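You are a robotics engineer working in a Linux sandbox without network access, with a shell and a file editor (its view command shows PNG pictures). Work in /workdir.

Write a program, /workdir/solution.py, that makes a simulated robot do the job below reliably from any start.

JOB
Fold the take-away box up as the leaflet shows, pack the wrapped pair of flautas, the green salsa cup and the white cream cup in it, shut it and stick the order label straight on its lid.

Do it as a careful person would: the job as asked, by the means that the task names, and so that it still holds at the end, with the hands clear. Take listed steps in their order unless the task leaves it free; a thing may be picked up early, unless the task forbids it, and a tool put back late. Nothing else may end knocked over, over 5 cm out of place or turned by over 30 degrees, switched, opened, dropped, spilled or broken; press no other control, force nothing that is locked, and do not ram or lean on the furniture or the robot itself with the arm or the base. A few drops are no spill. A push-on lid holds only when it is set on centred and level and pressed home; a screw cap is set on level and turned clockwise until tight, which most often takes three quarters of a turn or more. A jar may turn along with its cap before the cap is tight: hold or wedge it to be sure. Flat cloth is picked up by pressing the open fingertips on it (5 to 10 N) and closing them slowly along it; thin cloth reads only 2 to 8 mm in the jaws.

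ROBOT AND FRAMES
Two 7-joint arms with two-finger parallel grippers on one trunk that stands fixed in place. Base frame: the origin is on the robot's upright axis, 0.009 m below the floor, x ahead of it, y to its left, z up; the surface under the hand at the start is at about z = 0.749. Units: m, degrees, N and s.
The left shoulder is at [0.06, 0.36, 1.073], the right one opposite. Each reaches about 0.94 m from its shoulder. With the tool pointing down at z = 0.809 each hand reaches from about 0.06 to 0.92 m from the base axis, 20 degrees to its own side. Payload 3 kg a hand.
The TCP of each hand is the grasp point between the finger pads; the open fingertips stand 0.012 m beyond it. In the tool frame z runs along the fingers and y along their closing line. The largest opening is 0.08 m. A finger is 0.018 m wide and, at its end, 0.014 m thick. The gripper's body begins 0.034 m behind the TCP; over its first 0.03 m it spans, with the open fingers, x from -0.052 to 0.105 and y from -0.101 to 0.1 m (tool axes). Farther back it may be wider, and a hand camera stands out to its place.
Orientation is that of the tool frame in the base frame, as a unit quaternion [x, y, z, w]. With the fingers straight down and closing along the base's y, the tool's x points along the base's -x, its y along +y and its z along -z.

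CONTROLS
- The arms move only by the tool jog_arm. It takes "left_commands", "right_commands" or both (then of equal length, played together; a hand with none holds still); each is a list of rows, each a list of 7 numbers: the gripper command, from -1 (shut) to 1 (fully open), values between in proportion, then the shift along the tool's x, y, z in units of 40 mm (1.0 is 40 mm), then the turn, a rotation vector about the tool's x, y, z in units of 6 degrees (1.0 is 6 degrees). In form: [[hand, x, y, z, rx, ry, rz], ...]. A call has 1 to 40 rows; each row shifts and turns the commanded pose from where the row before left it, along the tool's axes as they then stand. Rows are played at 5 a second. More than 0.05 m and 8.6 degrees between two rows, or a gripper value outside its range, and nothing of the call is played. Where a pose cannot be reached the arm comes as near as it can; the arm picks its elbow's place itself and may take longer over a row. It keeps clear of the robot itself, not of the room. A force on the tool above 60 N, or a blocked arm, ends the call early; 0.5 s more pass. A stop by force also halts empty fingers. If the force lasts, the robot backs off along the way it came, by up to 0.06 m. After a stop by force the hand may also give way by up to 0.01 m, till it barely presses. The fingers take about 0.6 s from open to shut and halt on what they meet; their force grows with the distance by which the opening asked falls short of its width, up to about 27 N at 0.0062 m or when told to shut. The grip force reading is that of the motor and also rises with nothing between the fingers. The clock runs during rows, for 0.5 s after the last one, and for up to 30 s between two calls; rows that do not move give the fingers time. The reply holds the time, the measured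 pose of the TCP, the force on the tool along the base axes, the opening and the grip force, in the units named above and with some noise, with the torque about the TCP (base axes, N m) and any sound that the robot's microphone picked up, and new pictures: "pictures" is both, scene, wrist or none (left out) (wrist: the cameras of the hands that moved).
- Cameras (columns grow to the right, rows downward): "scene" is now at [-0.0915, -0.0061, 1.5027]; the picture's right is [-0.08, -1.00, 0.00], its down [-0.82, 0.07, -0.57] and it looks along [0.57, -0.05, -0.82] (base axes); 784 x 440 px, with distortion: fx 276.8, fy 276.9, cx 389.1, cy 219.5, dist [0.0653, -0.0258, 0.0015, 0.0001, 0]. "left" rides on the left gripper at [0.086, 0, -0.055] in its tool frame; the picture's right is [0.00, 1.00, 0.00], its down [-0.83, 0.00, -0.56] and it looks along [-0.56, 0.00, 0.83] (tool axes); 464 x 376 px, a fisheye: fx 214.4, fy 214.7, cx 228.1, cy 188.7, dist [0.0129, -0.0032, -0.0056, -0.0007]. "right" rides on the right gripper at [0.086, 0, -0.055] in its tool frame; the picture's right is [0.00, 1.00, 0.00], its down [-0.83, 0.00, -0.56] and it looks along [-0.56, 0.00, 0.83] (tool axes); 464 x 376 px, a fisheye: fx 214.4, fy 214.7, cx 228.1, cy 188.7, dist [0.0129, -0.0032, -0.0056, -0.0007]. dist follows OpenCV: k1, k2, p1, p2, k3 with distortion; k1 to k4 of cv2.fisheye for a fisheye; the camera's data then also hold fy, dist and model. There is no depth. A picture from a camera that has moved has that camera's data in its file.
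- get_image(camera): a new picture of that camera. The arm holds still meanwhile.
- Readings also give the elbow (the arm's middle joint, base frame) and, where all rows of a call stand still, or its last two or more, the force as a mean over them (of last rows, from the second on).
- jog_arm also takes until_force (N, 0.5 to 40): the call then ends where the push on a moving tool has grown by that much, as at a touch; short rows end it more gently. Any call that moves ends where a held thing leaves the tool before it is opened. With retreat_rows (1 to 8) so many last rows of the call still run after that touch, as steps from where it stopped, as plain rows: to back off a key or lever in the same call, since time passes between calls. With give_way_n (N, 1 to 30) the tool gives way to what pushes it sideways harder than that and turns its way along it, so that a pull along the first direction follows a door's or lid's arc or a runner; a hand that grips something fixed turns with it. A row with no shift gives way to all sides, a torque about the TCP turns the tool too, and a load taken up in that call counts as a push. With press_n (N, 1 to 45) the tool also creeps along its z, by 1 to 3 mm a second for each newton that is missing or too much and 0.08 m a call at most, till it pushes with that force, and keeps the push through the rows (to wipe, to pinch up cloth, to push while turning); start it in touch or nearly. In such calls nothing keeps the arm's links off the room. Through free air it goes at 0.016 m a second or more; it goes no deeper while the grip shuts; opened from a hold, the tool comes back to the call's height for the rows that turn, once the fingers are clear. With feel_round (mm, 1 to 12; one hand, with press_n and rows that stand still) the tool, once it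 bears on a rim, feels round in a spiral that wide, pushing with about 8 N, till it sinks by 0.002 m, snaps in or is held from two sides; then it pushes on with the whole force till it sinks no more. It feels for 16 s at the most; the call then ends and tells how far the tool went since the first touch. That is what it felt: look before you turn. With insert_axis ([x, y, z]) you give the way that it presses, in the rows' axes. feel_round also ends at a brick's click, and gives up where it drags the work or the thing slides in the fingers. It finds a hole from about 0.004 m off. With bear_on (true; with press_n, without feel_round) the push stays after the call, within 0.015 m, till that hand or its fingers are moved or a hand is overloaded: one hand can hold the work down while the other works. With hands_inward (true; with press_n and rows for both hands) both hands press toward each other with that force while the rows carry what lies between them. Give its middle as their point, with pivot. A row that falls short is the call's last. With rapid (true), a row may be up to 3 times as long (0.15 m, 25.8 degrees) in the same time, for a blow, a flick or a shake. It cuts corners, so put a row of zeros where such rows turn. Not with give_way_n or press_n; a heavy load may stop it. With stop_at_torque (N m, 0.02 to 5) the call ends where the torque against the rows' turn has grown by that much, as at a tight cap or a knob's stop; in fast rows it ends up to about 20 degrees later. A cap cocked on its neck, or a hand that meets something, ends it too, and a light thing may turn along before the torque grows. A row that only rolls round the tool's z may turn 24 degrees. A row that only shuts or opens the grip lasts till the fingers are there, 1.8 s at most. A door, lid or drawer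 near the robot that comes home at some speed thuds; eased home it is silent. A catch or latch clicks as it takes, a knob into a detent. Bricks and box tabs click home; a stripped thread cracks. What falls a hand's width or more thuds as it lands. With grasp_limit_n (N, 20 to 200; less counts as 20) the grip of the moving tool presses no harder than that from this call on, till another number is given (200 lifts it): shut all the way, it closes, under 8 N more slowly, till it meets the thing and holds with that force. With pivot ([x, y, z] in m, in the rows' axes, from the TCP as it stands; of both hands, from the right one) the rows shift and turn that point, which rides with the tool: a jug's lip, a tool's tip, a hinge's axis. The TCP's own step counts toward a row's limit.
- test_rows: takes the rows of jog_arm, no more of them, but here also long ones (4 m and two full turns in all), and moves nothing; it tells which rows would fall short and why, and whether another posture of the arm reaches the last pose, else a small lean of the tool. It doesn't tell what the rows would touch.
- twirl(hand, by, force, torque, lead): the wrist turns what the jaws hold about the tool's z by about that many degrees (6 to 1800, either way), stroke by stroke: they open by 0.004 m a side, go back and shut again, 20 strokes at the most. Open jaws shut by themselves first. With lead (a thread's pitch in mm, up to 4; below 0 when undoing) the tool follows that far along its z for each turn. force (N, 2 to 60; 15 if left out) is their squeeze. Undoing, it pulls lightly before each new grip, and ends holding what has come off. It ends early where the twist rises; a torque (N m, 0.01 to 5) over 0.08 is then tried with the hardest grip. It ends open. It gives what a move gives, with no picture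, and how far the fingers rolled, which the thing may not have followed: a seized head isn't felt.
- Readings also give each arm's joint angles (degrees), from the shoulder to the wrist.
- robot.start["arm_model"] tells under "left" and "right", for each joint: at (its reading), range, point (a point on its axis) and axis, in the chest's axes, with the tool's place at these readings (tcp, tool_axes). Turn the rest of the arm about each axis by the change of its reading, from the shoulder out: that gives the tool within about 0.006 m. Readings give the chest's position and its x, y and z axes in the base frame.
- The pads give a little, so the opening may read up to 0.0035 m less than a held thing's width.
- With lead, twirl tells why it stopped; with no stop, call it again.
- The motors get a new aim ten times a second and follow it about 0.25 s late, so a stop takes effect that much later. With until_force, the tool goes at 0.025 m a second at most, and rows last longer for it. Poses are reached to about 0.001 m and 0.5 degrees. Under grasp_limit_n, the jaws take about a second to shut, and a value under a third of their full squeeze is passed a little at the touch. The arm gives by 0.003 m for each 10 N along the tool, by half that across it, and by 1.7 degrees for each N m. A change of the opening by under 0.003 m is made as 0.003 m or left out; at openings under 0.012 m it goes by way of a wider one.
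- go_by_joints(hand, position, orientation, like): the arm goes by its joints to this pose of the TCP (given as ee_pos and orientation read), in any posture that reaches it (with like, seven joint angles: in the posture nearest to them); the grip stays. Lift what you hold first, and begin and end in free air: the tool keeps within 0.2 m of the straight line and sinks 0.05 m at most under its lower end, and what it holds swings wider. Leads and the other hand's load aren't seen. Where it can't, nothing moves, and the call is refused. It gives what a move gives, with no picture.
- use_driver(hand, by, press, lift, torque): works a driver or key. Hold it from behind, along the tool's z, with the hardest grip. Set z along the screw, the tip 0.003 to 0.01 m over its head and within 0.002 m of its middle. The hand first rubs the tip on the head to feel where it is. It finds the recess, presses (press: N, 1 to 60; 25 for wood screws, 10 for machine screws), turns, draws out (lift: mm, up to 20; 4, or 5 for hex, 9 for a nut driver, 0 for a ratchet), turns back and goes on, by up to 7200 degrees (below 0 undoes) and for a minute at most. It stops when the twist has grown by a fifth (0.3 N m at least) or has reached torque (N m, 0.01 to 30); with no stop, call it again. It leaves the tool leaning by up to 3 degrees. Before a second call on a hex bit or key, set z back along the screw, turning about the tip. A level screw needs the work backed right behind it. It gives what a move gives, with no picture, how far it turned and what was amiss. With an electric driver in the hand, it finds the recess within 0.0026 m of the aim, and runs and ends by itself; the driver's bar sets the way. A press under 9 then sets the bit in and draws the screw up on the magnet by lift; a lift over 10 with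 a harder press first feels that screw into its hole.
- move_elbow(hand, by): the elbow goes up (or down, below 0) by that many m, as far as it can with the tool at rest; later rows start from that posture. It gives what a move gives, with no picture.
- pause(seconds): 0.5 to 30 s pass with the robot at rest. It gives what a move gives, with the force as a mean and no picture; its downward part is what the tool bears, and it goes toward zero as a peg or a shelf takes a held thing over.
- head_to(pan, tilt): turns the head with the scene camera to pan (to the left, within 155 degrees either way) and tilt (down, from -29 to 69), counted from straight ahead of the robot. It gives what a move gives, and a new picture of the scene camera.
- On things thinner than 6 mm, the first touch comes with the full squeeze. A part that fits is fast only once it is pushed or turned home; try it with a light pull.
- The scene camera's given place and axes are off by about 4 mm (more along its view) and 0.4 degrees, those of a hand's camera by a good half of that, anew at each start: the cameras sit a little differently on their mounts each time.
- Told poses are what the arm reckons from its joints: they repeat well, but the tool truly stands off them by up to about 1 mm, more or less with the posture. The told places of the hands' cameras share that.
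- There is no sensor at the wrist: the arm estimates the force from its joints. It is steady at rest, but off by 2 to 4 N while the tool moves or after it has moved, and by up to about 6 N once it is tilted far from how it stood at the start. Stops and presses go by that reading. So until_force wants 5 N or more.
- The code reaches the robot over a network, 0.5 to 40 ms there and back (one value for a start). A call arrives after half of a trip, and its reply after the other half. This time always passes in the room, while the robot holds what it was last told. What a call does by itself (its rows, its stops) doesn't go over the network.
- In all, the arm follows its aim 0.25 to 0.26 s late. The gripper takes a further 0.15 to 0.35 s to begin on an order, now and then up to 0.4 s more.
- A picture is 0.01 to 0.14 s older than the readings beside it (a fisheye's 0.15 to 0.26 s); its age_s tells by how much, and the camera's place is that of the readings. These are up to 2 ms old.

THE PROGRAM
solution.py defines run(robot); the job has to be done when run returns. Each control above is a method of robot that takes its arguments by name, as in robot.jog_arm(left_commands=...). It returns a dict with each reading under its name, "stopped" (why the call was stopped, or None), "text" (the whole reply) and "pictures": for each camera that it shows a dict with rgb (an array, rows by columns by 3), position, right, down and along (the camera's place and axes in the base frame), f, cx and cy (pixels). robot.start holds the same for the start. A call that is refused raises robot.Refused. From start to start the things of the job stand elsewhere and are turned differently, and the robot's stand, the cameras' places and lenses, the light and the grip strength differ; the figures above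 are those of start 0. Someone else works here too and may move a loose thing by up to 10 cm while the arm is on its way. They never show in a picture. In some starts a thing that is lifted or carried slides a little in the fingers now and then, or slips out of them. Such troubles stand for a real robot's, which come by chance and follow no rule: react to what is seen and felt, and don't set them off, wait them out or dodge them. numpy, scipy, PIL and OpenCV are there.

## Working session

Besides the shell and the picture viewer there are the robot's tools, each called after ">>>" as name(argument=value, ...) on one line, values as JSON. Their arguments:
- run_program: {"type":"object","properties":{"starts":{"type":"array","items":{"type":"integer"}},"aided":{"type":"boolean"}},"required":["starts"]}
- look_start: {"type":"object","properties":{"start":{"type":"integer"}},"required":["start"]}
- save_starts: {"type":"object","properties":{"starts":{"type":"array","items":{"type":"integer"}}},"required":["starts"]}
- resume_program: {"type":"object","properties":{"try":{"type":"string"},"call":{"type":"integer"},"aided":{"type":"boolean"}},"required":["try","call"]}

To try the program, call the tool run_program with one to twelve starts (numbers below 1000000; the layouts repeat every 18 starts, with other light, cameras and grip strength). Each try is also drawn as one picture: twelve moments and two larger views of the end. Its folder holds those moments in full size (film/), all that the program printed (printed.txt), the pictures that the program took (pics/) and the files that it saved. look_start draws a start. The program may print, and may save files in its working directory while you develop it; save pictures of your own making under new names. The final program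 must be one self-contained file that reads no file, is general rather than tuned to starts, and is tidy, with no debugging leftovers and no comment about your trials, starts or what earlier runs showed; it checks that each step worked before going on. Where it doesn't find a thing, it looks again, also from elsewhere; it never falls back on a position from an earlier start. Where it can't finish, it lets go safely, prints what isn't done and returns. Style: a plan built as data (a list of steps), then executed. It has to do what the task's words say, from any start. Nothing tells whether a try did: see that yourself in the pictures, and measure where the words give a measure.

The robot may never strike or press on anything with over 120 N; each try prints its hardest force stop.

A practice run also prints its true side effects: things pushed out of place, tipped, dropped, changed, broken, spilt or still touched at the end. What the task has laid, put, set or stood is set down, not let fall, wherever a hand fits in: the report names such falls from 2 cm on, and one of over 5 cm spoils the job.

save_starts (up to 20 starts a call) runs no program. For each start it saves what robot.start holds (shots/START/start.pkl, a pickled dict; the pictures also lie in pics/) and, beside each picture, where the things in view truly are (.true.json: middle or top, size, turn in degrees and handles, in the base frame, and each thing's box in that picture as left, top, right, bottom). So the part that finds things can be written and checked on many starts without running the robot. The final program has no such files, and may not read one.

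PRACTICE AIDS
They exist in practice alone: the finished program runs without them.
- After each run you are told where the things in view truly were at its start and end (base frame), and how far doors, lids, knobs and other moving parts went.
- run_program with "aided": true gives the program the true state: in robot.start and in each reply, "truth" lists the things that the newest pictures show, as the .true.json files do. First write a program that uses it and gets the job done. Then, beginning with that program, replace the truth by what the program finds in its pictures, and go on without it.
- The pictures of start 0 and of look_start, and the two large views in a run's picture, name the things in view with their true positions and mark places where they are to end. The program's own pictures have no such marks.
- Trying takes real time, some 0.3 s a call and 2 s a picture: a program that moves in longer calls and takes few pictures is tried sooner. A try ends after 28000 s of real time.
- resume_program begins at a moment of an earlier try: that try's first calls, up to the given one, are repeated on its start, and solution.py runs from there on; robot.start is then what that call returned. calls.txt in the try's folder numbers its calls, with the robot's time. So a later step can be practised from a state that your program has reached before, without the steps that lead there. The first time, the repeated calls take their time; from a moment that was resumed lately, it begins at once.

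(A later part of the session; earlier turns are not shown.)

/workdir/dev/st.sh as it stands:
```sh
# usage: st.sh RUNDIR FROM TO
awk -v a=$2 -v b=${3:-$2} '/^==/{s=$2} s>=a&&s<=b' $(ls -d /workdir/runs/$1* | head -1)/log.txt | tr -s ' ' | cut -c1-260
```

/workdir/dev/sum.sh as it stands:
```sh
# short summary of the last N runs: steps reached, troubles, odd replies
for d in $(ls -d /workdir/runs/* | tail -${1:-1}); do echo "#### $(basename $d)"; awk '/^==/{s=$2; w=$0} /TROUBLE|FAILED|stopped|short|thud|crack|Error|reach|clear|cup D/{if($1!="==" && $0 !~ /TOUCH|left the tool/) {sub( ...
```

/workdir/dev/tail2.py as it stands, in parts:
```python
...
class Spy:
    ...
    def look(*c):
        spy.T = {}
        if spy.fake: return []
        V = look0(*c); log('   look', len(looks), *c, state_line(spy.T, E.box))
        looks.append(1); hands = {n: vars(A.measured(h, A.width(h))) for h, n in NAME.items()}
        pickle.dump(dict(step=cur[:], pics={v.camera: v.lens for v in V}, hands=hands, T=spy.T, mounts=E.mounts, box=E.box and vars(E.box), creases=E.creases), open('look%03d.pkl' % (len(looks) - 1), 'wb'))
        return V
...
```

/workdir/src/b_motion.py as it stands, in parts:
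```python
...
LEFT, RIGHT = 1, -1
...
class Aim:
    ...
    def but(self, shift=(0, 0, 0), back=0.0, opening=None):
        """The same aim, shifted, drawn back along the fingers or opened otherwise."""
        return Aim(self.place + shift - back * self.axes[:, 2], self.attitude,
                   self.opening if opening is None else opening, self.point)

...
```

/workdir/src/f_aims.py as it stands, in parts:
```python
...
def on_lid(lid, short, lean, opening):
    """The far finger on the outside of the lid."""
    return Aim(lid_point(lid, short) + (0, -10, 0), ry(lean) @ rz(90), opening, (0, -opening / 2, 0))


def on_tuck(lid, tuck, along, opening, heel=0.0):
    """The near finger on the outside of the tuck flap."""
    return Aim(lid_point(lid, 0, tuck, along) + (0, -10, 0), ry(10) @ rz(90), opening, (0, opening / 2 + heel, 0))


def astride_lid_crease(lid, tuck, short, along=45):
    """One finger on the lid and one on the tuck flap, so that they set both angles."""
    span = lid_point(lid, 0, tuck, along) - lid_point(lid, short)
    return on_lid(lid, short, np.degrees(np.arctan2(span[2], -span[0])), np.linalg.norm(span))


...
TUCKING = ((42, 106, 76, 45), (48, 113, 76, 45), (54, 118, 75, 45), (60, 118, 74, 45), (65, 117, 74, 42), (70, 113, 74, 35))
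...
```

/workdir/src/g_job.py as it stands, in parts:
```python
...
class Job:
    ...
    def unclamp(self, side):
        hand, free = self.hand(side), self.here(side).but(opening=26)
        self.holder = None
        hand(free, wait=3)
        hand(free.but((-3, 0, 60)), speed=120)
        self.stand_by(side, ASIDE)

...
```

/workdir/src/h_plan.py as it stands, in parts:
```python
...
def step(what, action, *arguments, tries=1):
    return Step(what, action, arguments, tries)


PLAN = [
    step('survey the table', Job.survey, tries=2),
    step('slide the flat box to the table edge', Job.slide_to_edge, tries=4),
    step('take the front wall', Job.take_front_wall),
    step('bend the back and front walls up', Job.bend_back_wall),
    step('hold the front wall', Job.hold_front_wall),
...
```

>>> run_program(starts=[8,5,2,15,16,17,1,10], aided=true)

```text
start 8: the program ran to its end; ended at 645 s after 424 calls; force stops 0; side effects: none; picture: runs/088_start8/film.png
truly, at the start (base frame, m): take-away box middle [0.448, -0.156, 0.75], turned -39.0 degrees; wrapped pair of flautas middle [0.579, 0.287, 0.77], turned -91.0 degrees; take-away box inside top [0.45, -0.153, 0.752], turned -39.0 degrees; green salsa cup middle [0.479, 0.327, 0.769], turned -91.0 degrees; white cream cup middle [0.479, 0.25, 0.769], turned -91.0 degrees; order label middle [0.404, -0.467, 0.824], turned -87.0 degrees; pink prep board middle [0.521, 0.288, 0.753], turned -91.0 degrees; take-away box tuck flap middle [0.618, 0.056, 0.75], turned to -0.0 degrees (shut 90.0, open 0.0); take-away box right outer wall middle [0.55, -0.238, 0.75], turned to 0.0 degrees (shut 90.0, open 0.0); take-away box right front ear middle [0.486, -0.304, 0.75], turned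 to -0.0 degrees (shut 90.0, open 0.0); take-away box right wall top middle [0.577, -0.259, 0.75], turned to 0.0 degrees (shut 90.0, open 0.0); take-away box front wall middle [0.39, -0.229, 0.75], turned to 0.0 degrees (shut 90.0, open 0.0); take-away box left lid wing middle [0.477, 0.057, 0.75], turned to 0.0 degrees (shut 90.0, open 0.0); take-away box right inner wall middle [0.604, -0.281, 0.75], turned to 0.0 degrees (shut 90.0, open 0.0); striped tortilla cloth middle [0.722, 0.422, 0.767], its own corners [[0.824, 0.377, 0.753], [0.78, 0.461, 0.756], [0.671, 0.399, 0.757], [0.759, 0.415, 0.771]], 19% lying open; take-away box right back ear middle [0.601, -0.161, 0.75], turned to 0.0 degrees (shut 90.0, open 0.0)
truly, at the end (base frame, m): order label middle [0.457, -0.012, 0.813], turned -92.0 degrees; take-away box right wall top middle [0.453, -0.071, 0.814], turned to 87.2 degrees (shut 90.0, open 0.0); take-away box lid middle [0.457, 0.024, 0.811], turned to 91.5 degrees (shut 90.0, open 0.0); take-away box left wall top middle [0.459, 0.119, 0.814], turned to 87.1 degrees (shut 90.0, open 0.0); take-away box back wall middle [0.517, 0.022, 0.782], turned to 90.7 degrees (shut 90.0, open 0.0); take-away box right outer wall middle [0.453, -0.075, 0.782], turned to 89.6 degrees (shut 90.0, open 0.0); take-away box right lid wing middle [0.454, -0.063, 0.788], turned to 89.1 degrees (shut 90.0, open 0.0); take-away box right inner wall middle [0.453, -0.067, 0.783], turned to 92.1 degrees (shut 90.0, open 0.0); take-away box left inner wall middle [0.459, 0.115, 0.783], turned to 92.3 degrees (shut 90.0, open 0.0); take-away box left outer wall middle [0.459, 0.122, 0.782], turned to 89.6 degrees (shut 90.0, open 0.0); take-away box tuck flap middle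 [0.397, 0.026, 0.781], turned to 88.1 degrees (shut 90.0, open 0.0); take-away box front wall middle [0.394, 0.026, 0.782], turned to 89.4 degrees (shut 90.0, open 0.0); pink prep board middle [0.521, 0.288, 0.753], turned -91.0 degrees; label feeder middle [0.43, -0.466, 0.786], turned -87.0 degrees; box leaflet middle [0.877, -0.166, 0.882], turned -100.0 degrees
truly, parts that move: take-away box tuck flap turns from 90 (shut) to 0 (open) degrees: -0 at the start, -0.1 to 124.7 on the way, 88.1 at the end; take-away box right outer wall turns from 90 (shut) to 0 (open) degrees: 0 at the start, 0 to 90.6 on the way, 89.6 at the end; take-away box right front ear turns from 90 (shut) to 0 (open) degrees: -0 at the start, -0 to 138.9 on the way, 89.5 at the end; take-away box right wall top turns from 90 (shut) to 0 (open) degrees: 0 at the start, 0 to 98.5 on the way, 87.2 at the end; take-away box front wall turns from 90 (shut) to 0 (open) degrees: 0 at the start, -13.7 to 90 on the way, 89.4 at the end; take-away box left lid wing turns from 90 (shut) to 0 (open) degrees: 0 at the start, -4.2 to 146.4 on the way, 89.1 at the end; take-away box right inner wall turns from 90 (shut) to 0 (open) degrees: 0 at the start, 0 to 112.9 on the way, 92.1 at the end; take-away box right back ear turns from 90 (shut) to 0 (open) degrees: 0 at the start, 0 to 131.5 on the way, 89.5 at the end

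start 5: the program ran to its end; ended at 202 s after 122 calls; force stops 1, the hardest at 60 N; side effects: order box right side is still touched; order box right inner is still touched; picture: runs/088_start5/film.png
truly, at the start (base frame, m): take-away box middle [0.393, -0.104, 0.746], turned -121.0 degrees; wrapped pair of flautas middle [0.416, 0.273, 0.766], turned 8.0 degrees; take-away box inside top [0.396, -0.106, 0.748], turned -121.0 degrees; green salsa cup middle [0.389, 0.175, 0.766], turned 8.0 degrees; white cream cup middle [0.469, 0.186, 0.766], turned 8.0 degrees; order label middle [0.417, -0.53, 0.82], turned -77.0 degrees; take-away box right lid wing middle [0.495, -0.294, 0.746], turned to 0.0 degrees (shut 90.0, open 0.0); take-away box tuck flap middle [0.626, -0.244, 0.746], turned to -0.0 degrees (shut 90.0, open 0.0); take-away box lid middle [0.551, -0.199, 0.746], turned to -0.0 degrees (shut 90.0, open 0.0); label feeder middle [0.443, -0.524, 0.782], turned -77.0 degrees; take-away box right back ear middle [0.408, -0.256, 0.746], turned to 0.0 degrees (shut 90.0, open 0.0); take-away box left inner wall middle [0.495, 0.067, 0.746], turned to 0.0 degrees (shut 90.0, open 0.0); striped tortilla cloth middle [0.602, 0.394, 0.763], its own corners [[0.71, 0.364, 0.749], [0.654, 0.441, 0.752], [0.556, 0.364, 0.752], [0.64, 0.392, 0.767]], 19% lying open; pink prep board middle [0.423, 0.22, 0.749], turned 8.0 degrees; take-away box left wall top middle [0.477, 0.037, 0.746], turned to 0.0 degrees (shut 90.0, open 0.0); take-away box back wall middle [0.473, -0.152, 0.746], turned to -0.0 degrees (shut 90.0, open 0.0)
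truly, at the end (base frame, m): take-away box middle [0.442, -0.173, 0.772], turned -90.0 degrees; wrapped pair of flautas middle [0.416, 0.273, 0.766], turned 8.0 degrees; take-away box inside top [0.446, -0.173, 0.773], turned -90.0 degrees; green salsa cup middle [0.389, 0.175, 0.766], turned 8.0 degrees; white cream cup middle [0.469, 0.186, 0.766], turned 8.0 degrees; order label middle [0.417, -0.53, 0.82], turned -77.0 degrees; take-away box right inner wall middle [0.442, -0.27, 0.78], turned to 95.1 degrees (shut 90.0, open 0.0); take-away box right outer wall middle [0.442, -0.276, 0.777], turned to 89.6 degrees (shut 90.0, open 0.0); take-away box right wall top middle [0.442, -0.281, 0.809], turned to 85.4 degrees (shut 90.0, open 0.0); take-away box left inner wall middle [0.442, 0.019, 0.824], turned to 1.1 degrees (shut 90.0, open 0.0); take-away box left wall top middle [0.442, -0.014, 0.814], turned to 1.0 degrees (shut 90.0, open 0.0); take-away box front wall middle [0.381, -0.181, 0.802], turned to 89.7 degrees (shut 90.0, open 0.0); take-away box left outer wall middle [0.442, -0.047, 0.805], turned to 0.1 degrees (shut 90.0, open 0.0); take-away box right lid wing middle [0.509, -0.311, 0.863], turned to 0.0 degrees (shut 90.0, open 0.0); take-away box back wall middle [0.505, -0.181, 0.802], turned to 87.9 degrees (shut 90.0, open 0.0); take-away box left front ear middle [0.408, -0.084, 0.827], turned to 78.4 degrees (shut 90.0, open 0.0)
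truly, parts that move: take-away box right lid wing turns from 90 (shut) to 0 (open) degrees: 0 at the start, 0 to 0.1 on the way, 0 at the end; take-away box tuck flap turns from 90 (shut) to 0 (open) degrees: -0 at the start, -0 to 1.4 on the way, -0 at the end; take-away box lid turns from 90 (shut) to 0 (open) degrees: -0 at the start, -1.1 to 4.5 on the way, -1.1 at the end; take-away box right back ear turns from 90 (shut) to 0 (open) degrees: 0 at the start, 0 to 129.8 on the way, 89.5 at the end; take-away box left inner wall turns from 90 (shut) to 0 (open) degrees: 0 at the start, 0 to 4.2 on the way, 1.1 at the end; take-away box left wall top turns from 90 (shut) to 0 (open) degrees: 0 at the start, 0 to 5.3 on the way, 1 at the end; take-away box back wall turns from 90 (shut) to 0 (open) degrees: -0 at the start, -0 to 134.3 on the way, 87.9 at the end; take-away box left front ear turns from 90 (shut) to 0 (open) degrees: -0 at the start, -0 to 142 on the way, 78.4 at the end
Trying to raise the left side: stopped in row 4 (right hand): the force on the tool passed its limit at 60 N (the readings are from after the stop); the commanded pose is now the measured one

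start 2: the program ran to its end; ended at 641 s after 408 calls; force stops 0; side effects: none; picture: runs/088_start2/film.png
truly, at the start (base frame, m): take-away box middle [0.484, -0.249, 0.751], turned -120.0 degrees; wrapped pair of flautas middle [0.453, 0.158, 0.77], turned 64.0 degrees; take-away box inside top [0.487, -0.251, 0.753], turned -120.0 degrees; green salsa cup middle [0.526, 0.074, 0.769], turned 64.0 degrees; white cream cup middle [0.563, 0.151, 0.769], turned 64.0 degrees; order label middle [0.526, -0.589, 0.825], turned -68.0 degrees; take-away box right wall top middle [0.4, -0.391, 0.751], turned to 0.0 degrees (shut 90.0, open 0.0); take-away box right back ear middle [0.501, -0.401, 0.751], turned to 0.0 degrees (shut 90.0, open 0.0); take-away box right outer wall middle [0.418, -0.361, 0.751], turned to 0.0 degrees (shut 90.0, open 0.0); take-away box right inner wall middle [0.383, -0.42, 0.751], turned to 0.0 degrees (shut 90.0, open 0.0); take-away box right lid wing middle [0.588, -0.438, 0.751], turned to 0.0 degrees (shut 90.0, open 0.0); label feeder middle [0.55, -0.579, 0.787], turned -68.0 degrees; take-away box right front ear middle [0.343, -0.308, 0.751], turned to -0.0 degrees (shut 90.0, open 0.0); take-away box back wall middle [0.564, -0.296, 0.751], turned to -0.0 degrees (shut 90.0, open 0.0); take-away box lid middle [0.643, -0.342, 0.751], turned to 0.0 degrees (shut 90.0, open 0.0); take-away box front wall middle [0.404, -0.202, 0.751], turned to 0.0 degrees (shut 90.0, open 0.0)
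truly, at the end (base frame, m): order label middle [0.445, -0.167, 0.814], turned -90.0 degrees; take-away box right wall top middle [0.446, -0.226, 0.814], turned to 91.4 degrees (shut 90.0, open 0.0); take-away box lid middle [0.446, -0.131, 0.812], turned to 91.5 degrees (shut 90.0, open 0.0); take-away box left wall top middle [0.444, -0.036, 0.814], turned to 89.2 degrees (shut 90.0, open 0.0); take-away box back wall middle [0.506, -0.13, 0.783], turned to 90.7 degrees (shut 90.0, open 0.0); take-away box right outer wall middle [0.446, -0.229, 0.783], turned to 89.6 degrees (shut 90.0, open 0.0); take-away box right lid wing middle [0.447, -0.218, 0.789], turned to 89.0 degrees (shut 90.0, open 0.0); take-away box right inner wall middle [0.446, -0.222, 0.783], turned to 87.9 degrees (shut 90.0, open 0.0); take-away box left lid wing middle [0.445, -0.044, 0.789], turned to 89.1 degrees (shut 90.0, open 0.0); take-away box left inner wall middle [0.444, -0.04, 0.783], turned to 90.2 degrees (shut 90.0, open 0.0); take-away box left outer wall middle [0.444, -0.032, 0.783], turned to 89.6 degrees (shut 90.0, open 0.0); take-away box tuck flap middle [0.386, -0.132, 0.782], turned to 88.1 degrees (shut 90.0, open 0.0); take-away box front wall middle [0.383, -0.132, 0.783], turned to 89.4 degrees (shut 90.0, open 0.0); pink prep board middle [0.507, 0.135, 0.754], turned 64.0 degrees; label feeder middle [0.55, -0.579, 0.787], turned -67.0 degrees
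truly, parts that move: take-away box right wall top turns from 90 (shut) to 0 (open) degrees: 0 at the start, 0 to 99.1 on the way, 91.4 at the end; take-away box right back ear turns from 90 (shut) to 0 (open) degrees: 0 at the start, 0 to 132.8 on the way, 89.5 at the end; take-away box right outer wall turns from 90 (shut) to 0 (open) degrees: 0 at the start, -0.2 to 90.8 on the way, 89.6 at the end; take-away box right inner wall turns from 90 (shut) to 0 (open) degrees: 0 at the start, 0 to 108.7 on the way, 87.9 at the end; take-away box right lid wing turns from 90 (shut) to 0 (open) degrees: 0 at the start, -0.3 to 144.3 on the way, 89 at the end; take-away box right front ear turns from 90 (shut) to 0 (open) degrees: -0 at the start, -0 to 141.4 on the way, 89.5 at the end; take-away box back wall turns from 90 (shut) to 0 (open) degrees: -0 at the start, -0 to 135.5 on the way, 90.7 at the end; take-away box lid turns from 90 (shut) to 0 (open) degrees: 0 at the start, -100.8 to 91.5 on the way, 91.5 at the end

start 15: the program ran to its end; ended at 642 s after 408 calls; force stops 0; side effects: none; picture: runs/088_start15/film.png
truly, at the start (base frame, m): take-away box middle [0.488, -0.171, 0.737], turned -62.0 degrees; wrapped pair of flautas middle [0.589, 0.214, 0.757], turned 85.0 degrees; take-away box inside top [0.492, -0.169, 0.739], turned -62.0 degrees; green salsa cup middle [0.679, 0.163, 0.756], turned 85.0 degrees; white cream cup middle [0.686, 0.249, 0.756], turned 85.0 degrees; order label middle [0.495, -0.491, 0.811], turned -102.0 degrees; pink prep board middle [0.643, 0.209, 0.74], turned 85.0 degrees; label feeder middle [0.52, -0.497, 0.773], turned -102.0 degrees; take-away box right wall top middle [0.566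, -0.316, 0.737], turned to 0.0 degrees (shut 90.0, open 0.0); take-away box right inner wall middle [0.583, -0.346, 0.737], turned to 0.0 degrees (shut 90.0, open 0.0); take-away box right outer wall middle [0.55, -0.285, 0.737], turned to 0.0 degrees (shut 90.0, open 0.0); take-away box right front ear middle [0.466, -0.322, 0.737], turned to -0.0 degrees (shut 90.0, open 0.0); take-away box left lid wing middle [0.599, 0.014, 0.737], turned to 0.0 degrees (shut 90.0, open 0.0); take-away box right back ear middle [0.627, -0.235, 0.737], turned to 0.0 degrees (shut 90.0, open 0.0); take-away box left back ear middle [0.511, -0.02, 0.737], turned to 0.0 degrees (shut 90.0, open 0.0); take-away box left inner wall middle [0.394, 0.004, 0.737], turned to 0.0 degrees (shut 90.0, open 0.0)
truly, at the end (base frame, m): order label middle [0.448, -0.057, 0.8], turned -92.0 degrees; take-away box right wall top middle [0.445, -0.115, 0.8], turned to 90.3 degrees (shut 90.0, open 0.0); take-away box lid middle [0.447, -0.02, 0.798], turned to 91.5 degrees (shut 90.0, open 0.0); take-away box left wall top middle [0.448, 0.075, 0.8], turned to 89.7 degrees (shut 90.0, open 0.0); take-away box back wall middle [0.508, -0.021, 0.769], turned to 90.7 degrees (shut 90.0, open 0.0); take-away box right outer wall middle [0.445, -0.119, 0.769], turned to 89.6 degrees (shut 90.0, open 0.0); take-away box right lid wing middle [0.446, -0.108, 0.775], turned to 89.1 degrees (shut 90.0, open 0.0); take-away box right inner wall middle [0.445, -0.112, 0.769], turned to 89.0 degrees (shut 90.0, open 0.0); take-away box left inner wall middle [0.448, 0.071, 0.769], turned to 89.6 degrees (shut 90.0, open 0.0); take-away box left outer wall middle [0.448, 0.078, 0.769], turned to 89.6 degrees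 (shut 90.0, open 0.0); take-away box front wall middle [0.385, -0.019, 0.769], turned to 89.4 degrees (shut 90.0, open 0.0); pink prep board middle [0.643, 0.21, 0.74], turned 86.0 degrees; label feeder middle [0.521, -0.498, 0.773], turned -102.0 degrees
truly, parts that move: take-away box right wall top turns from 90 (shut) to 0 (open) degrees: 0 at the start, -0.1 to 99.5 on the way, 90.3 at the end; take-away box right inner wall turns from 90 (shut) to 0 (open) degrees: 0 at the start, -0.1 to 109.4 on the way, 89 at the end; take-away box right outer wall turns from 90 (shut) to 0 (open) degrees: 0 at the start, -0.7 to 90.8 on the way, 89.6 at the end; take-away box right front ear turns from 90 (shut) to 0 (open) degrees: -0 at the start, -0 to 139.3 on the way, 89.5 at the end; take-away box left lid wing turns from 90 (shut) to 0 (open) degrees: 0 at the start, -3.6 to 141.4 on the way, 89.1 at the end; take-away box right back ear turns from 90 (shut) to 0 (open) degrees: 0 at the start, 0 to 132.6 on the way, 89.5 at the end; take-away box left back ear turns from 90 (shut) to 0 (open) degrees: 0 at the start, 0 to 135.2 on the way, 89.5 at the end; take-away box left inner wall turns from 90 (shut) to 0 (open) degrees: 0 at the start, 0 to 105.9 on the way, 89.6 at the end

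start 16: the program ran to its end; ended at 627 s after 414 calls; force stops 0; side effects: none; picture: runs/088_start16/film.png
truly, at the start (base frame, m): take-away box middle [0.429, -0.102, 0.738], turned -96.0 degrees; wrapped pair of flautas middle [0.469, 0.309, 0.757], turned -12.0 degrees; take-away box inside top [0.433, -0.103, 0.739], turned -96.0 degrees; green salsa cup middle [0.41, 0.23, 0.758], turned -12.0 degrees; white cream cup middle [0.49, 0.213, 0.758], turned -12.0 degrees; order label middle [0.426, -0.557, 0.811], turned -72.0 degrees; take-away box right lid wing middle [0.602, -0.232, 0.738], turned to 0.0 degrees (shut 90.0, open 0.0); take-away box right back ear middle [0.507, -0.234, 0.738], turned to 0.0 degrees (shut 90.0, open 0.0); take-away box lid middle [0.613, -0.122, 0.738], turned to -0.0 degrees (shut 90.0, open 0.0); take-away box back wall middle [0.522, -0.112, 0.738], turned to -0.0 degrees (shut 90.0, open 0.0); striped tortilla cloth middle [0.695, 0.37, 0.754], its own corners [[0.8, 0.332, 0.74], [0.75, 0.413, 0.743], [0.646, 0.344, 0.744], [0.732, 0.366, 0.759]], 19% lying open; take-away box tuck flap middle [0.7, -0.132, 0.738], turned to -0.0 degrees (shut 90.0, open 0.0); take-away box right outer wall middle [0.415, -0.232, 0.738], turned to 0.0 degrees (shut 90.0, open 0.0); take-away box left lid wing middle [0.625, -0.013, 0.738], turned to 0.0 degrees (shut 90.0, open 0.0); take-away box right wall top middle [0.412, -0.266, 0.738], turned to 0.0 degrees (shut 90.0, open 0.0); pink prep board middle [0.458, 0.258, 0.74], turned -12.0 degrees
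truly, at the end (base frame, m): order label middle [0.449, -0.057, 0.8], turned -91.0 degrees; take-away box right wall top middle [0.448, -0.117, 0.801], turned to 88.6 degrees (shut 90.0, open 0.0); take-away box lid middle [0.448, -0.022, 0.798], turned to 91.5 degrees (shut 90.0, open 0.0); take-away box left wall top middle [0.447, 0.074, 0.801], turned to 88.7 degrees (shut 90.0, open 0.0); take-away box back wall middle [0.509, -0.021, 0.769], turned to 90.7 degrees (shut 90.0, open 0.0); take-away box right outer wall middle [0.448, -0.12, 0.77], turned to 89.6 degrees (shut 90.0, open 0.0); take-away box right lid wing middle [0.448, -0.109, 0.775], turned to 89.1 degrees (shut 90.0, open 0.0); take-away box right inner wall middle [0.448, -0.113, 0.77], turned to 90.7 degrees (shut 90.0, open 0.0); take-away box left inner wall middle [0.447, 0.07, 0.77], turned to 90.6 degrees (shut 90.0, open 0.0); take-away box left outer wall middle [0.447, 0.077, 0.77], turned to 89.6 degrees (shut 90.0, open 0.0); take-away box tuck flap middle [0.389, -0.022, 0.768], turned to 88.1 degrees (shut 90.0, open 0.0); take-away box front wall middle [0.386, -0.022, 0.769], turned to 89.4 degrees (shut 90.0, open 0.0); pink prep board middle [0.458, 0.26, 0.74], turned -12.0 degrees; label feeder middle [0.451, -0.549, 0.774], turned -72.0 degrees; box leaflet middle [0.892, -0.057, 0.869], turned -93.0 degrees; striped tortilla cloth middle [0.695, 0.37, 0.754], its own corners [[0.8, 0.332, 0.74], [0.75, 0.413, 0.743], [0.646, 0.344, 0.744], [0.732, 0.366, 0.759]], 19% lying open
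truly, parts that move: take-away box right lid wing turns from 90 (shut) to 0 (open) degrees: 0 at the start, 0 to 144.7 on the way, 89.1 at the end; take-away box right back ear turns from 90 (shut) to 0 (open) degrees: 0 at the start, 0 to 133 on the way, 89.5 at the end; take-away box lid turns from 90 (shut) to 0 (open) degrees: -0 at the start, -99.9 to 91.5 on the way, 91.5 at the end; take-away box back wall turns from 90 (shut) to 0 (open) degrees: -0 at the start, -0 to 134.6 on the way, 90.7 at the end; take-away box tuck flap turns from 90 (shut) to 0 (open) degrees: -0 at the start, -0 to 124.2 on the way, 88.1 at the end; take-away box right outer wall turns from 90 (shut) to 0 (open) degrees: 0 at the start, 0 to 90.7 on the way, 89.6 at the end; take-away box left lid wing turns from 90 (shut) to 0 (open) degrees: 0 at the start, -4 to 146.1 on the way, 89.1 at the end; take-away box right wall top turns from 90 (shut) to 0 (open) degrees: 0 at the start, 0 to 99.4 on the way, 88.6 at the end

start 17: the program ran to its end; ended at 635 s after 422 calls; force stops 0; side effects: none; picture: runs/088_start17/film.png
truly, at the start (base frame, m): take-away box middle [0.583, -0.175, 0.742], turned -84.0 degrees; wrapped pair of flautas middle [0.595, 0.194, 0.762], turned -101.0 degrees; take-away box inside top [0.587, -0.175, 0.744], turned -84.0 degrees; green salsa cup middle [0.513, 0.254, 0.762], turned -101.0 degrees; white cream cup middle [0.497, 0.169, 0.762], turned -101.0 degrees; order label middle [0.576, -0.539, 0.816], turned -102.0 degrees; pink prep board middle [0.543, 0.204, 0.745], turned -101.0 degrees; take-away box right front ear middle [0.506, -0.307, 0.742], turned to -0.0 degrees (shut 90.0, open 0.0); take-away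 box right outer wall middle [0.598, -0.304, 0.742], turned to 0.0 degrees (shut 90.0, open 0.0); take-away box right wall top middle [0.602, -0.339, 0.742], turned to 0.0 degrees (shut 90.0, open 0.0); take-away box right inner wall middle [0.606, -0.373, 0.742], turned to 0.0 degrees (shut 90.0, open 0.0); take-away box front wall middle [0.491, -0.185, 0.742], turned to 0.0 degrees (shut 90.0, open 0.0); take-away box left inner wall middle [0.561, 0.023, 0.742], turned to 0.0 degrees (shut 90.0, open 0.0); take-away box right back ear middle [0.688, -0.286, 0.742], turned to 0.0 degrees (shut 90.0, open 0.0); take-away box left wall top middle [0.564, -0.011, 0.742], turned to 0.0 degrees (shut 90.0, open 0.0); label feeder middle [0.602, -0.544, 0.778], turned -102.0 degrees
truly, at the end (base frame, m): order label middle [0.464, -0.072, 0.805], turned -90.0 degrees; take-away box right wall top middle [0.464, -0.13, 0.805], turned to 89.1 degrees (shut 90.0, open 0.0); take-away box lid middle [0.464, -0.035, 0.803], turned to 91.5 degrees (shut 90.0, open 0.0); take-away box left wall top middle [0.461, 0.061, 0.805], turned to 89.6 degrees (shut 90.0, open 0.0); take-away box back wall middle [0.524, -0.034, 0.774], turned to 90.7 degrees (shut 90.0, open 0.0); take-away box right outer wall middle [0.465, -0.133, 0.774], turned to 89.6 degrees (shut 90.0, open 0.0); take-away box right lid wing middle [0.465, -0.122, 0.779], turned to 89.1 degrees (shut 90.0, open 0.0); take-away box right inner wall middle [0.464, -0.126, 0.774], turned to 90.3 degrees (shut 90.0, open 0.0); take-away box left inner wall middle [0.461, 0.057, 0.774], turned to 89.8 degrees (shut 90.0, open 0.0); take-away box left outer wall middle [0.461, 0.064, 0.774], turned to 89.6 degrees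 (shut 90.0, open 0.0); take-away box tuck flap middle [0.404, -0.036, 0.772], turned to 88.1 degrees (shut 90.0, open 0.0); take-away box front wall middle [0.401, -0.036, 0.773], turned to 89.4 degrees (shut 90.0, open 0.0); pink prep board middle [0.543, 0.204, 0.745], turned -101.0 degrees; label feeder middle [0.602, -0.544, 0.778], turned -102.0 degrees
truly, parts that move: take-away box right front ear turns from 90 (shut) to 0 (open) degrees: -0 at the start, -0 to 140.1 on the way, 89.5 at the end; take-away box right outer wall turns from 90 (shut) to 0 (open) degrees: 0 at the start, 0 to 90.7 on the way, 89.6 at the end; take-away box right wall top turns from 90 (shut) to 0 (open) degrees: 0 at the start, 0 to 99.4 on the way, 89.1 at the end; take-away box right inner wall turns from 90 (shut) to 0 (open) degrees: 0 at the start, 0 to 110.7 on the way, 90.3 at the end; take-away box front wall turns from 90 (shut) to 0 (open) degrees: 0 at the start, -13.3 to 89.7 on the way, 89.4 at the end; take-away box left inner wall turns from 90 (shut) to 0 (open) degrees: 0 at the start, 0 to 109.3 on the way, 89.8 at the end; take-away box right back ear turns from 90 (shut) to 0 (open) degrees: 0 at the start, 0 to 128.3 on the way, 89.5 at the end; take-away box left wall top turns from 90 (shut) to 0 (open) degrees: 0 at the start, 0 to 99 on the way, 89.6 at the end
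Trying to pack the salsa cup: the salsa cup is no longer to be seen

start 1: the program ran to its end; ended at 525 s after 334 calls; force stops 0; side effects: order box lid is still touched; order box flap is still touched; picture: runs/088_start1/film.png
truly, at the start (base frame, m): take-away box middle [0.5, -0.256, 0.743], turned -62.0 degrees; wrapped pair of flautas middle [0.57, 0.17, 0.762], turned -91.0 degrees; take-away box inside top [0.504, -0.255, 0.744], turned -62.0 degrees; green salsa cup middle [0.477, 0.214, 0.762], turned -91.0 degrees; white cream cup middle [0.475, 0.13, 0.762], turned -91.0 degrees; order label middle [0.431, -0.565, 0.817], turned -98.0 degrees; pink prep board middle [0.516, 0.171, 0.745], turned -91.0 degrees; take-away box front wall middle [0.418, -0.3, 0.743], turned to 0.0 degrees (shut 90.0, open 0.0); take-away box right front ear middle [0.476, -0.407, 0.743], turned to -0.0 degrees (shut 90.0, open 0.0); take-away box left lid wing middle [0.613, -0.073, 0.743], turned to 0.0 degrees (shut 90.0, open 0.0); take-away box right outer wall middle [0.561, -0.372, 0.743], turned to 0.0 degrees (shut 90.0, open 0.0); label feeder middle [0.456, -0.568, 0.779], turned -98.0 degrees; take-away box left front ear middle [0.362, -0.191, 0.743], turned to -0.0 degrees (shut 90.0, open 0.0); take-away box left back ear middle [0.525, -0.105, 0.743], turned to 0.0 degrees (shut 90.0, open 0.0); take-away box right wall top middle [0.577, -0.402, 0.743], turned to 0.0 degrees (shut 90.0, open 0.0); take-away box left inner wall middle [0.408, -0.08, 0.743], turned to 0.0 degrees (shut 90.0, open 0.0)
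truly, at the end (base frame, m): take-away box middle [0.439, -0.051, 0.743], turned -90.0 degrees; wrapped pair of flautas middle [0.473, -0.063, 0.757], turned -89.0 degrees; green salsa cup middle [0.418, -0.113, 0.757], turned -26.0 degrees; white cream cup middle [0.415, -0.026, 0.757], turned -58.0 degrees; order label middle [0.431, -0.565, 0.817], turned -98.0 degrees; take-away box lid middle [0.455, -0.051, 0.847], turned to 45.9 degrees (shut 90.0, open 0.0); take-away box tuck flap middle [0.387, -0.051, 0.875], turned to 70.1 degrees (shut 90.0, open 0.0); take-away box left lid wing middle [0.438, 0.037, 0.83], turned to 88.0 degrees (shut 90.0, open 0.0); take-away box right lid wing middle [0.439, -0.139, 0.83], turned to 88.0 degrees (shut 90.0, open 0.0); take-away box left wall top middle [0.438, 0.044, 0.806], turned to 90.2 degrees (shut 90.0, open 0.0); take-away box front wall middle [0.377, -0.051, 0.774], turned to 89.4 degrees (shut 90.0, open 0.0); take-away box back wall middle [0.5, -0.051, 0.775], turned to 91.2 degrees (shut 90.0, open 0.0); take-away box right wall top middle [0.44, -0.146, 0.806], turned to 90.7 degrees (shut 90.0, open 0.0); take-away box left inner wall middle [0.438, 0.04, 0.775], turned to 89.2 degrees (shut 90.0, open 0.0); take-away box left outer wall middle [0.438, 0.048, 0.775], turned to 89.6 degrees (shut 90.0, open 0.0); take-away box right inner wall middle [0.44, -0.142, 0.775], turned to 88.6 degrees (shut 90.0, open 0.0)
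truly, parts that move: take-away box front wall turns from 90 (shut) to 0 (open) degrees: 0 at the start, -14.6 to 90.1 on the way, 89.4 at the end; take-away box right front ear turns from 90 (shut) to 0 (open) degrees: -0 at the start, -0 to 140.7 on the way, 89.5 at the end; take-away box left lid wing turns from 90 (shut) to 0 (open) degrees: 0 at the start, -4.3 to 146.6 on the way, 88 at the end; take-away box right outer wall turns from 90 (shut) to 0 (open) degrees: 0 at the start, 0 to 90.8 on the way, 89.6 at the end; take-away box left front ear turns from 90 (shut) to 0 (open) degrees: -0 at the start, -0 to 141.8 on the way, 89.5 at the end; take-away box left back ear turns from 90 (shut) to 0 (open) degrees: 0 at the start, 0 to 136 on the way, 89.5 at the end; take-away box right wall top turns from 90 (shut) to 0 (open) degrees: 0 at the start, 0 to 99.3 on the way, 90.7 at the end; take-away box left inner wall turns from 90 (shut) to 0 (open) degrees: 0 at the start, 0 to 109 on the way, 89.2 at the end
Trying to shut the lid: the lid does not go down

start 10: the program ran to its end; ended at 629 s after 410 calls; force stops 0; side effects: none; picture: runs/088_start10/film.png
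truly, at the start (base frame, m): take-away box middle [0.503, -0.11, 0.74], turned -121.0 degrees; wrapped pair of flautas middle [0.575, 0.247, 0.759], turned -94.0 degrees; take-away box inside top [0.506, -0.112, 0.742], turned -121.0 degrees; green salsa cup middle [0.479, 0.291, 0.758], turned -94.0 degrees; white cream cup middle [0.474, 0.216, 0.758], turned -94.0 degrees; order label middle [0.492, -0.474, 0.814], turned -126.0 degrees; take-away box back wall middle [0.583, -0.158, 0.74], turned to -0.0 degrees (shut 90.0, open 0.0); take-away box right outer wall middle [0.435, -0.22, 0.74], turned to 0.0 degrees (shut 90.0, open 0.0); take-away box right back ear middle [0.518, -0.262, 0.74], turned to 0.0 degrees (shut 90.0, open 0.0); take-away box right wall top middle [0.417, -0.25, 0.74], turned to 0.0 degrees (shut 90.0, open 0.0); take-away box front wall middle [0.424, -0.061, 0.74], turned to 0.0 degrees (shut 90.0, open 0.0); take-away box right front ear middle [0.361, -0.166, 0.74], turned to -0.0 degrees (shut 90.0, open 0.0); take-away box right inner wall middle [0.399, -0.28, 0.74], turned to 0.0 degrees (shut 90.0, open 0.0); take-away box lid middle [0.661, -0.206, 0.74], turned to -0.0 degrees (shut 90.0, open 0.0); take-away box right lid wing middle [0.604, -0.3, 0.74], turned to 0.0 degrees (shut 90.0, open 0.0); take-away box left outer wall middle [0.571, 0.001, 0.74], turned to 0.0 degrees (shut 90.0, open 0.0)
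truly, at the end (base frame, m): order label middle [0.451, -0.056, 0.803], turned -92.0 degrees; take-away box right wall top middle [0.448, -0.115, 0.803], turned to 89.4 degrees (shut 90.0, open 0.0); take-away box lid middle [0.45, -0.02, 0.801], turned to 91.5 degrees (shut 90.0, open 0.0); take-away box left wall top middle [0.449, 0.075, 0.803], turned to 89.1 degrees (shut 90.0, open 0.0); take-away box back wall middle [0.51, -0.021, 0.772], turned to 90.7 degrees (shut 90.0, open 0.0); take-away box right outer wall middle [0.448, -0.119, 0.772], turned to 89.6 degrees (shut 90.0, open 0.0); take-away box right lid wing middle [0.449, -0.108, 0.777], turned to 89.0 degrees (shut 90.0, open 0.0); take-away box right inner wall middle [0.448, -0.112, 0.772], turned to 89.9 degrees (shut 90.0, open 0.0); take-away box left inner wall middle [0.449, 0.071, 0.772], turned to 90.3 degrees (shut 90.0, open 0.0); take-away box left outer wall middle [0.449, 0.078, 0.772], turned to 89.6 degrees (shut 90.0, open 0.0); take-away box tuck flap middle [0.39, -0.02, 0.77], turned to 88.1 degrees (shut 90.0, open 0.0); take-away box front wall middle [0.387, -0.02, 0.771], turned to 89.4 degrees (shut 90.0, open 0.0); pink prep board middle [0.519, 0.252, 0.743], turned -94.0 degrees; label feeder middle [0.514, -0.489, 0.776], turned -126.0 degrees
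truly, parts that move: take-away box back wall turns from 90 (shut) to 0 (open) degrees: -0 at the start, -0 to 135.1 on the way, 90.7 at the end; take-away box right outer wall turns from 90 (shut) to 0 (open) degrees: 0 at the start, 0 to 90.9 on the way, 89.6 at the end; take-away box right back ear turns from 90 (shut) to 0 (open) degrees: 0 at the start, 0 to 129.7 on the way, 89.5 at the end; take-away box right wall top turns from 90 (shut) to 0 (open) degrees: 0 at the start, 0 to 99.3 on the way, 89.4 at the end; take-away box front wall turns from 90 (shut) to 0 (open) degrees: 0 at the start, -13.8 to 89.7 on the way, 89.4 at the end; take-away box right front ear turns from 90 (shut) to 0 (open) degrees: -0 at the start, -0 to 141 on the way, 89.5 at the end; take-away box right inner wall turns from 90 (shut) to 0 (open) degrees: 0 at the start, 0 to 109.7 on the way, 89.9 at the end; take-away box lid turns from 90 (shut) to 0 (open) degrees: -0 at the start, -100.1 to 91.5 on the way, 91.5 at the end
```

```bash
cd /workdir; sh dev/sum.sh 8; sh dev/st.sh 088_start5 11; python dev/jl.py 088_start5 11; sh dev/st.sh 088_start1/ 31 32
```

```text
#### 088_start1
27: cup D 54.0 54.0 2
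28: cup D 53.9 54.0 2
32:TROUBLE the lid does not go down
== 32 shut the lid @317
#### 088_start10
27: cup D 51.2 52.0 2
28: cup D 51.6 52.0 2
END box[0 1 1] y1 t0 BW=91 L=92 TF=88 flaut[34 -2 16] y1 t0 salsa[-21 -57 14] y64 t0 cream[-21 32 14] y30 t0 label[3 -35 64] y-1 t2
#### 088_start15
27: cup D 53.8 54.0 2
28: cup D 54.3 54.0 2
END box[-0 2 1] y0 t0 BW=91 L=92 TF=88 flaut[33 1 16] y0 t0 salsa[-25 -57 15] y57 t0 cream[-25 30 15] y26 t0 label[2 -35 64] y-1 t2
#### 088_start16
27: cup D 56.6 57.0 2
28: cup D 56.7 57.0 2
END box[-1 1 1] y0 t0 BW=91 L=92 TF=88 flaut[33 -1 15] y0 t0 salsa[-23 -55 16] y-72 t0 cream[-24 29 16] y-71 t0 label[1 -34 63] y-1 t2
#### 088_start17
27:TROUBLE the salsa cup is no longer to be seen
27: cup D 54.1 54.0 2
28: cup D 54.1 54.0 2
END box[0 1 1] y0 t0 BW=91 L=92 TF=88 flaut[34 -9 16] y0 t0 salsa[-23 -58 15] y16 t0 cream[-23 28 15] y19 t0 label[1 -36 64] y-1 t2
#### 088_start2
3: t74 L[-62 75 45] d[-103 -0 83] w2.8 left SHORT: row 2 (row 2: the arm would meet the other arm; short by 0.006 m and 0.0 degrees) 
27: cup D 56.0 57.0 2
28: cup D 56.3 57.0 2
END box[1 0 1] y0 t0 BW=91 L=92 RIW=88 TF=88 flaut[33 -3 16] y1 t0 salsa[-20 -55 15] y57 t0 cream[-24 31 15] y5 t0 label[0 -36 64] y-1 t2
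#### 088_start5
11: t201 L[-9 237 74] d[1 -3 9] w46.0 stopped in row 4 (right hand): the force on the tool passed its limit at 60 N (the readings are from after the stop); the commanded pose is now the measure
11:TROUBLE stopped in row 4 (right hand): the force on the tool passed its limit at 60 N (the readings are from after the stop); the commanded pose is now the measured one
== 11 raise the left side @117
#### 088_start8
27: cup D 58.2 59.0 2
28: cup D 58.5 59.0 2
END box[0 0 1] y0 t0 BW=91 L=92 LIW=92 LWT=87 RIW=92 RWT=87 flaut[32 3 16] y0 t0 salsa[-22 -54 15] y63 t0 cream[-23 30 15] y30 t0 label[3 -35 64] y0 t2
== 11 raise the left side @117
 t200 R[-30 -105 27] w9.4 g56 
 t201 L[-9 237 74] d[1 -3 9] w46.0 stopped in row 4 (right hand): the force on the tool passed its limit at 60 N (the readings are from after the stop); the commanded pose is now the measured one 
TROUBLE stopped in row 4 (right hand): the force on the tool passed its limit at 60 N (the readings are from after the stop); the commanded pose is now the measured one
 look 11 left right box[-1 -6 27] y-0 t15 RIW=95 RWT=85
GAVE UP
11 t200 R[-30 -105 27] r[-28 17 41 159 40 6 -28]  
11 t201 L[-9 237 74] l[37 13 4 143 59 18 -15]  awk: fatal: cannot open file `/workdir/runs/088_start1/calls.txt/log.txt' for reading: Not a directory
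```

```bash
cd /workdir && cat dev/st.sh; for d in runs/088*; do echo $d $(sed -n '/^== 11/,/^== 12/p' $d/log.txt | sed -n 2p); done; sh dev/st.sh 088_start5 9 10; python dev/jl.py 088_start5 9 10 | grep 'r\['; tail -6 runs/088_start5/calls.txt | cut -c1-250; sed -n '/^== 31/,$p' runs/088_start1/log.txt
```

```text
# usage: st.sh RUNDIR FROM TO
awk -v a=$2 -v b=${3:-$2} '/^==/{s=$2} s>=a&&s<=b' $(ls -d /workdir/runs/$1* | head -1)/log.txt | tr -s ' ' | cut -c1-260
runs/088_start1 t204 R[-32 -104 27] w9.5 g41
runs/088_start10 t202 R[-30 -104 27] w9.5 g46
runs/088_start15 t205 R[-32 -105 27] w9.4 g25
runs/088_start16 t201 R[-28 -104 27] w9.5 g37
runs/088_start17 t199 R[-31 -104 27] w9.4 g35
runs/088_start2 t202 R[-31 -104 27] w9.5 g30
runs/088_start5 t200 R[-30 -105 27] w9.4 g56
runs/088_start8 t200 R[-29 -105 27] w9.5 g31
== 9 change hands @97
 t166 R[-32 -95 27] w20.0 
 t167 R[-32 -95 27] w9.2 g54 
 t169 L[-64 77 36] w50.1 
 t170 L[-64 159 118] w50.1 
 t172 R[-32 -95 27] w9.4 g55 
 by joints left [42 4 11 146 90 20 58] None
 look 9 left box[-3 1 1] y0 t0 BW=90 RIW=95 RWT=85
 box [443 -167 0] moved 5 err [-0.4 2.3 0.4] L 2/nan
== 10 fold the left ears @105
 t180 L[-88 135 90] w0.0 
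 t181 L[-88 135 38] w0.0 
 t183 L[-28 80 38] w0.0 
 t185 L[108 165 45] w79.8 
 t186 L[108 136 36] w79.8 
 t187 L[36 108 38] w80.0 
 t188 L[25 106 38] w49.9 
 t192 L[25 68 33] w49.9 
 t194 L[25 135 38] w49.9 
 t197 L[-20 205 170] w80.0 
 look 10 left box[0 -2 1] y-0 t0 BW=88 RIW=95 RWT=85
 box [443 -167 0] moved 1 err [0.3 2.2 0.1] BW 86/88 LFE 75/nan LBE 76/nan
9 t166 R[-32 -95 27] r[22 15 0 157 0 8 22] arms:49(block/body) 
9 t167 R[-32 -95 27] r[22 15 0 157 0 8 22] arms:49(block/body) 
9 t172 R[-32 -95 27] r[16 13 0 160 0 6 15]  
117 198.3 s get_image
118 199.6 s jog_arm
119 201.1 s jog_arm
120 202.1 s pause
121 202.1 s get_image
122 202.1 s get_image
== 31 raise the lid @310
 t487 L[184 20 217] w59.8  
 t488 L[184 20 97] w59.8  
 t493 L[63 20 170] w59.8  
 t496 L[147 20 214] w59.8  
 t498 L[70 150 215] w79.9  
   look 41 left box[0 0 1] y0 t0 BW=91 LLW=81 RLW=81 RWT=92 TF=69 flaut[32 -12 16] y1 t0 salsa[-22 -60 15] y64 t0 cream[-24 25 15] y32 t0
   box [448 -53 -1] moved 2 err [-1.6 -1.1 -0.6] L -25/nan TF 66/69
== 32 shut the lid @317
 t501 L[94 10 258] d[2 0 1] w61.9  
 t504 L[46 10 175] w61.9  
 t506 L[68 10 160] w39.4 g2  
 t507 L[68 10 150] w47.6  
 t509 R[-37 -95 32] w26.5  
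 t510 R[-40 -95 92] w26.5  
 t512 R[-20 -205 170] w79.9  
   by joints right [0 -13 9 159 46 39 -28] None
 t516 L[35 10 106] w71.7  
 t518 L[27 10 92] w69.4  
 t520 L[20 10 81] d[2 -1 2] w71.1 g4  
 t521 L[18 10 77] d[3 -1 3] w79.9  
 t523 L[12 10 65] d[8 -1 21] w79.9 F[-3 1 8] stopped in row 8 (left hand): TOUCH 
 t524 L[12 10 105] d[-0 0 -3] w79.9  
TROUBLE the lid does not go down
   look 42 left right box[-9 2 1] y1 t0 BW=91 L=46 LLW=88 RLW=88 TF=70 flaut[25 -10 15] y2 t0 salsa[-30 -60 15] y65 t0 cream[-34 27 15] y33 t0
GAVE UP
```

```bash
cd /workdir && cat dev/build.py; cat > tmp/x1.py <<'EOF'
def shut_lid(self):
    hand, lid, tuck = self.hand(LEFT), self.eyes.creases['lid'], self.eyes.creases['tuck']
    above = on_tuck(lid, tuck, 51, 62, 13.5).but((14, 0, 16))
    hand(above.but((0, 0, 30)))
    hand(above, on_tuck(lid + 3, 90, 51, 62, 13.5), on_tuck(lid + 8, 112, 51, 62, 13.5), speed=60)
    hand(on_tuck(-8, 114, 39, 55), astride_lid_crease(-3, 112, 24, 39), speed=40, ease=True, wait=2)
    hand(astride_lid_crease(-3, 112, 34), speed=40, ease=True)
    self.unclamp(RIGHT)
    for lid in (12, 22, 34):
        hand(astride_lid_crease(lid, 106, 36 + lid), speed=35, ease=True)
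    for lid, tuck, short, along in TUCKING:
        hand(astride_lid_crease(lid, tuck, short, along), speed=30, ease=True); self.eyes.look('right')
    for a in (astride_lid_crease(74, 109, 74, 27), on_lid(75, 74, -3, 80), on_lid(77, 72, 14, 80), on_lid(80, 70, 24, 80)):
        hand(a, speed=25, ease=True, until_force=30); self.eyes.look('right')
PLAN[32] = step('shut the lid', shut_lid)
EOF
python dev/build.py from=088_start1:32 last=32 verbose=32 trust= exp=tmp/x1.py
```

```text
"""usage: build.py [last=N] [from=RUN:STEP] [verbose=a-b,c] [trust=box,food,label]"""
import sys,glob,base64,pickle
o=dict(a.split('=') for a in sys.argv[1:]); first=0; st=''
if 'from' in o:
    r,first=o['from'].split(':'); first=int(first); d=sorted(glob.glob('/workdir/runs/'+r+'*'))[0]; b=open(d+'/state%02d.pkl'%first,'rb').read(); st=base64.b64encode(b).decode(); print('resume',d.split('/')[-1],'call',pickle.loads(b)[0])
vb=[i for p in o.get('verbose','').split(',') if p for i in range(int(p.split('-')[0]),int(p.split('-')[-1])+1)]
src=''.join(open(f).read() for f in sorted(glob.glob('/workdir/src/*.py')))+open('/workdir/dev/tail2.py').read()
src+='\nFIRST, LAST, VERBOSE, TRUST, STATE = %r\n'%((first,int(o.get('last',99)),vb,o.get('trust','box,food,label').split(','),st),)
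open('/workdir/solution.py','w').write(src+(open(o['exp']).read() if 'exp' in o else ''))
resume 088_start1 call 317
```

>>> resume_program(try="088_start1", call=317, aided=true)

```text
start 1: the program ran to its end; ended at 539 s after 61 calls; force stops 0; side effects: order box lid is still touched; picture: runs/089_start1/film.png
truly, at the start (base frame, m): take-away box middle [0.5, -0.256, 0.743], turned -62.0 degrees; wrapped pair of flautas middle [0.57, 0.17, 0.762], turned -91.0 degrees; take-away box inside top [0.504, -0.255, 0.744], turned -62.0 degrees; green salsa cup middle [0.477, 0.214, 0.762], turned -91.0 degrees; white cream cup middle [0.475, 0.13, 0.762], turned -91.0 degrees; order label middle [0.431, -0.565, 0.817], turned -98.0 degrees; pink prep board middle [0.516, 0.171, 0.745], turned -91.0 degrees; take-away box front wall middle [0.418, -0.3, 0.743], turned to 0.0 degrees (shut 90.0, open 0.0); take-away box right front ear middle [0.476, -0.407, 0.743], turned to -0.0 degrees (shut 90.0, open 0.0); take-away box left lid wing middle [0.613, -0.073, 0.743], turned to 0.0 degrees (shut 90.0, open 0.0); take-away box right outer wall middle [0.561, -0.372, 0.743], turned to 0.0 degrees (shut 90.0, open 0.0); label feeder middle [0.456, -0.568, 0.779], turned -98.0 degrees; take-away box left front ear middle [0.362, -0.191, 0.743], turned to -0.0 degrees (shut 90.0, open 0.0); take-away box left back ear middle [0.525, -0.105, 0.743], turned to 0.0 degrees (shut 90.0, open 0.0); take-away box right wall top middle [0.577, -0.402, 0.743], turned to 0.0 degrees (shut 90.0, open 0.0); take-away box left inner wall middle [0.408, -0.08, 0.743], turned to 0.0 degrees (shut 90.0, open 0.0)
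truly, at the end (base frame, m): take-away box middle [0.447, -0.051, 0.743], turned -90.0 degrees; green salsa cup middle [0.424, -0.114, 0.757], turned -26.0 degrees; order label middle [0.431, -0.565, 0.817], turned -98.0 degrees; take-away box lid middle [0.449, -0.051, 0.821], turned to 74.4 degrees (shut 90.0, open 0.0); take-away box tuck flap middle [0.389, -0.052, 0.808], turned to 101.2 degrees (shut 90.0, open 0.0); take-away box front wall middle [0.385, -0.052, 0.774], turned to 89.5 degrees (shut 90.0, open 0.0); take-away box left lid wing middle [0.442, 0.036, 0.798], turned to 88.7 degrees (shut 90.0, open 0.0); take-away box left wall top middle [0.446, 0.044, 0.806], turned to 90.2 degrees (shut 90.0, open 0.0); take-away box back wall middle [0.507, -0.051, 0.775], turned to 91.2 degrees (shut 90.0, open 0.0); take-away box right lid wing middle [0.442, -0.139, 0.798], turned to 88.7 degrees (shut 90.0, open 0.0); take-away box right wall top middle [0.447, -0.147, 0.806], turned to 90.7 degrees (shut 90.0, open 0.0); take-away box left inner wall middle [0.446, 0.04, 0.775], turned to 89.2 degrees (shut 90.0, open 0.0); take-away box left outer wall middle [0.446, 0.047, 0.775], turned to 89.6 degrees (shut 90.0, open 0.0); take-away box right outer wall middle [0.447, -0.15, 0.775], turned to 89.6 degrees (shut 90.0, open 0.0); pink prep board middle [0.516, 0.171, 0.745], turned -91.0 degrees; label feeder middle [0.456, -0.568, 0.779], turned -98.0 degrees
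truly, parts that move: take-away box front wall turns from 90 (shut) to 0 (open) degrees: 0 at the start, -14.6 to 90.1 on the way, 89.5 at the end; take-away box right front ear turns from 90 (shut) to 0 (open) degrees: -0 at the start, -0 to 140.7 on the way, 89.5 at the end; take-away box left lid wing turns from 90 (shut) to 0 (open) degrees: 0 at the start, -4.3 to 146.6 on the way, 88.7 at the end; take-away box right outer wall turns from 90 (shut) to 0 (open) degrees: 0 at the start, 0 to 90.8 on the way, 89.6 at the end; take-away box left front ear turns from 90 (shut) to 0 (open) degrees: -0 at the start, -0 to 141.8 on the way, 89.5 at the end; take-away box left back ear turns from 90 (shut) to 0 (open) degrees: 0 at the start, 0 to 136 on the way, 89.6 at the end; take-away box right wall top turns from 90 (shut) to 0 (open) degrees: 0 at the start, 0 to 99.3 on the way, 90.7 at the end; take-away box left inner wall turns from 90 (shut) to 0 (open) degrees: 0 at the start, 0 to 109 on the way, 89.2 at the end
```

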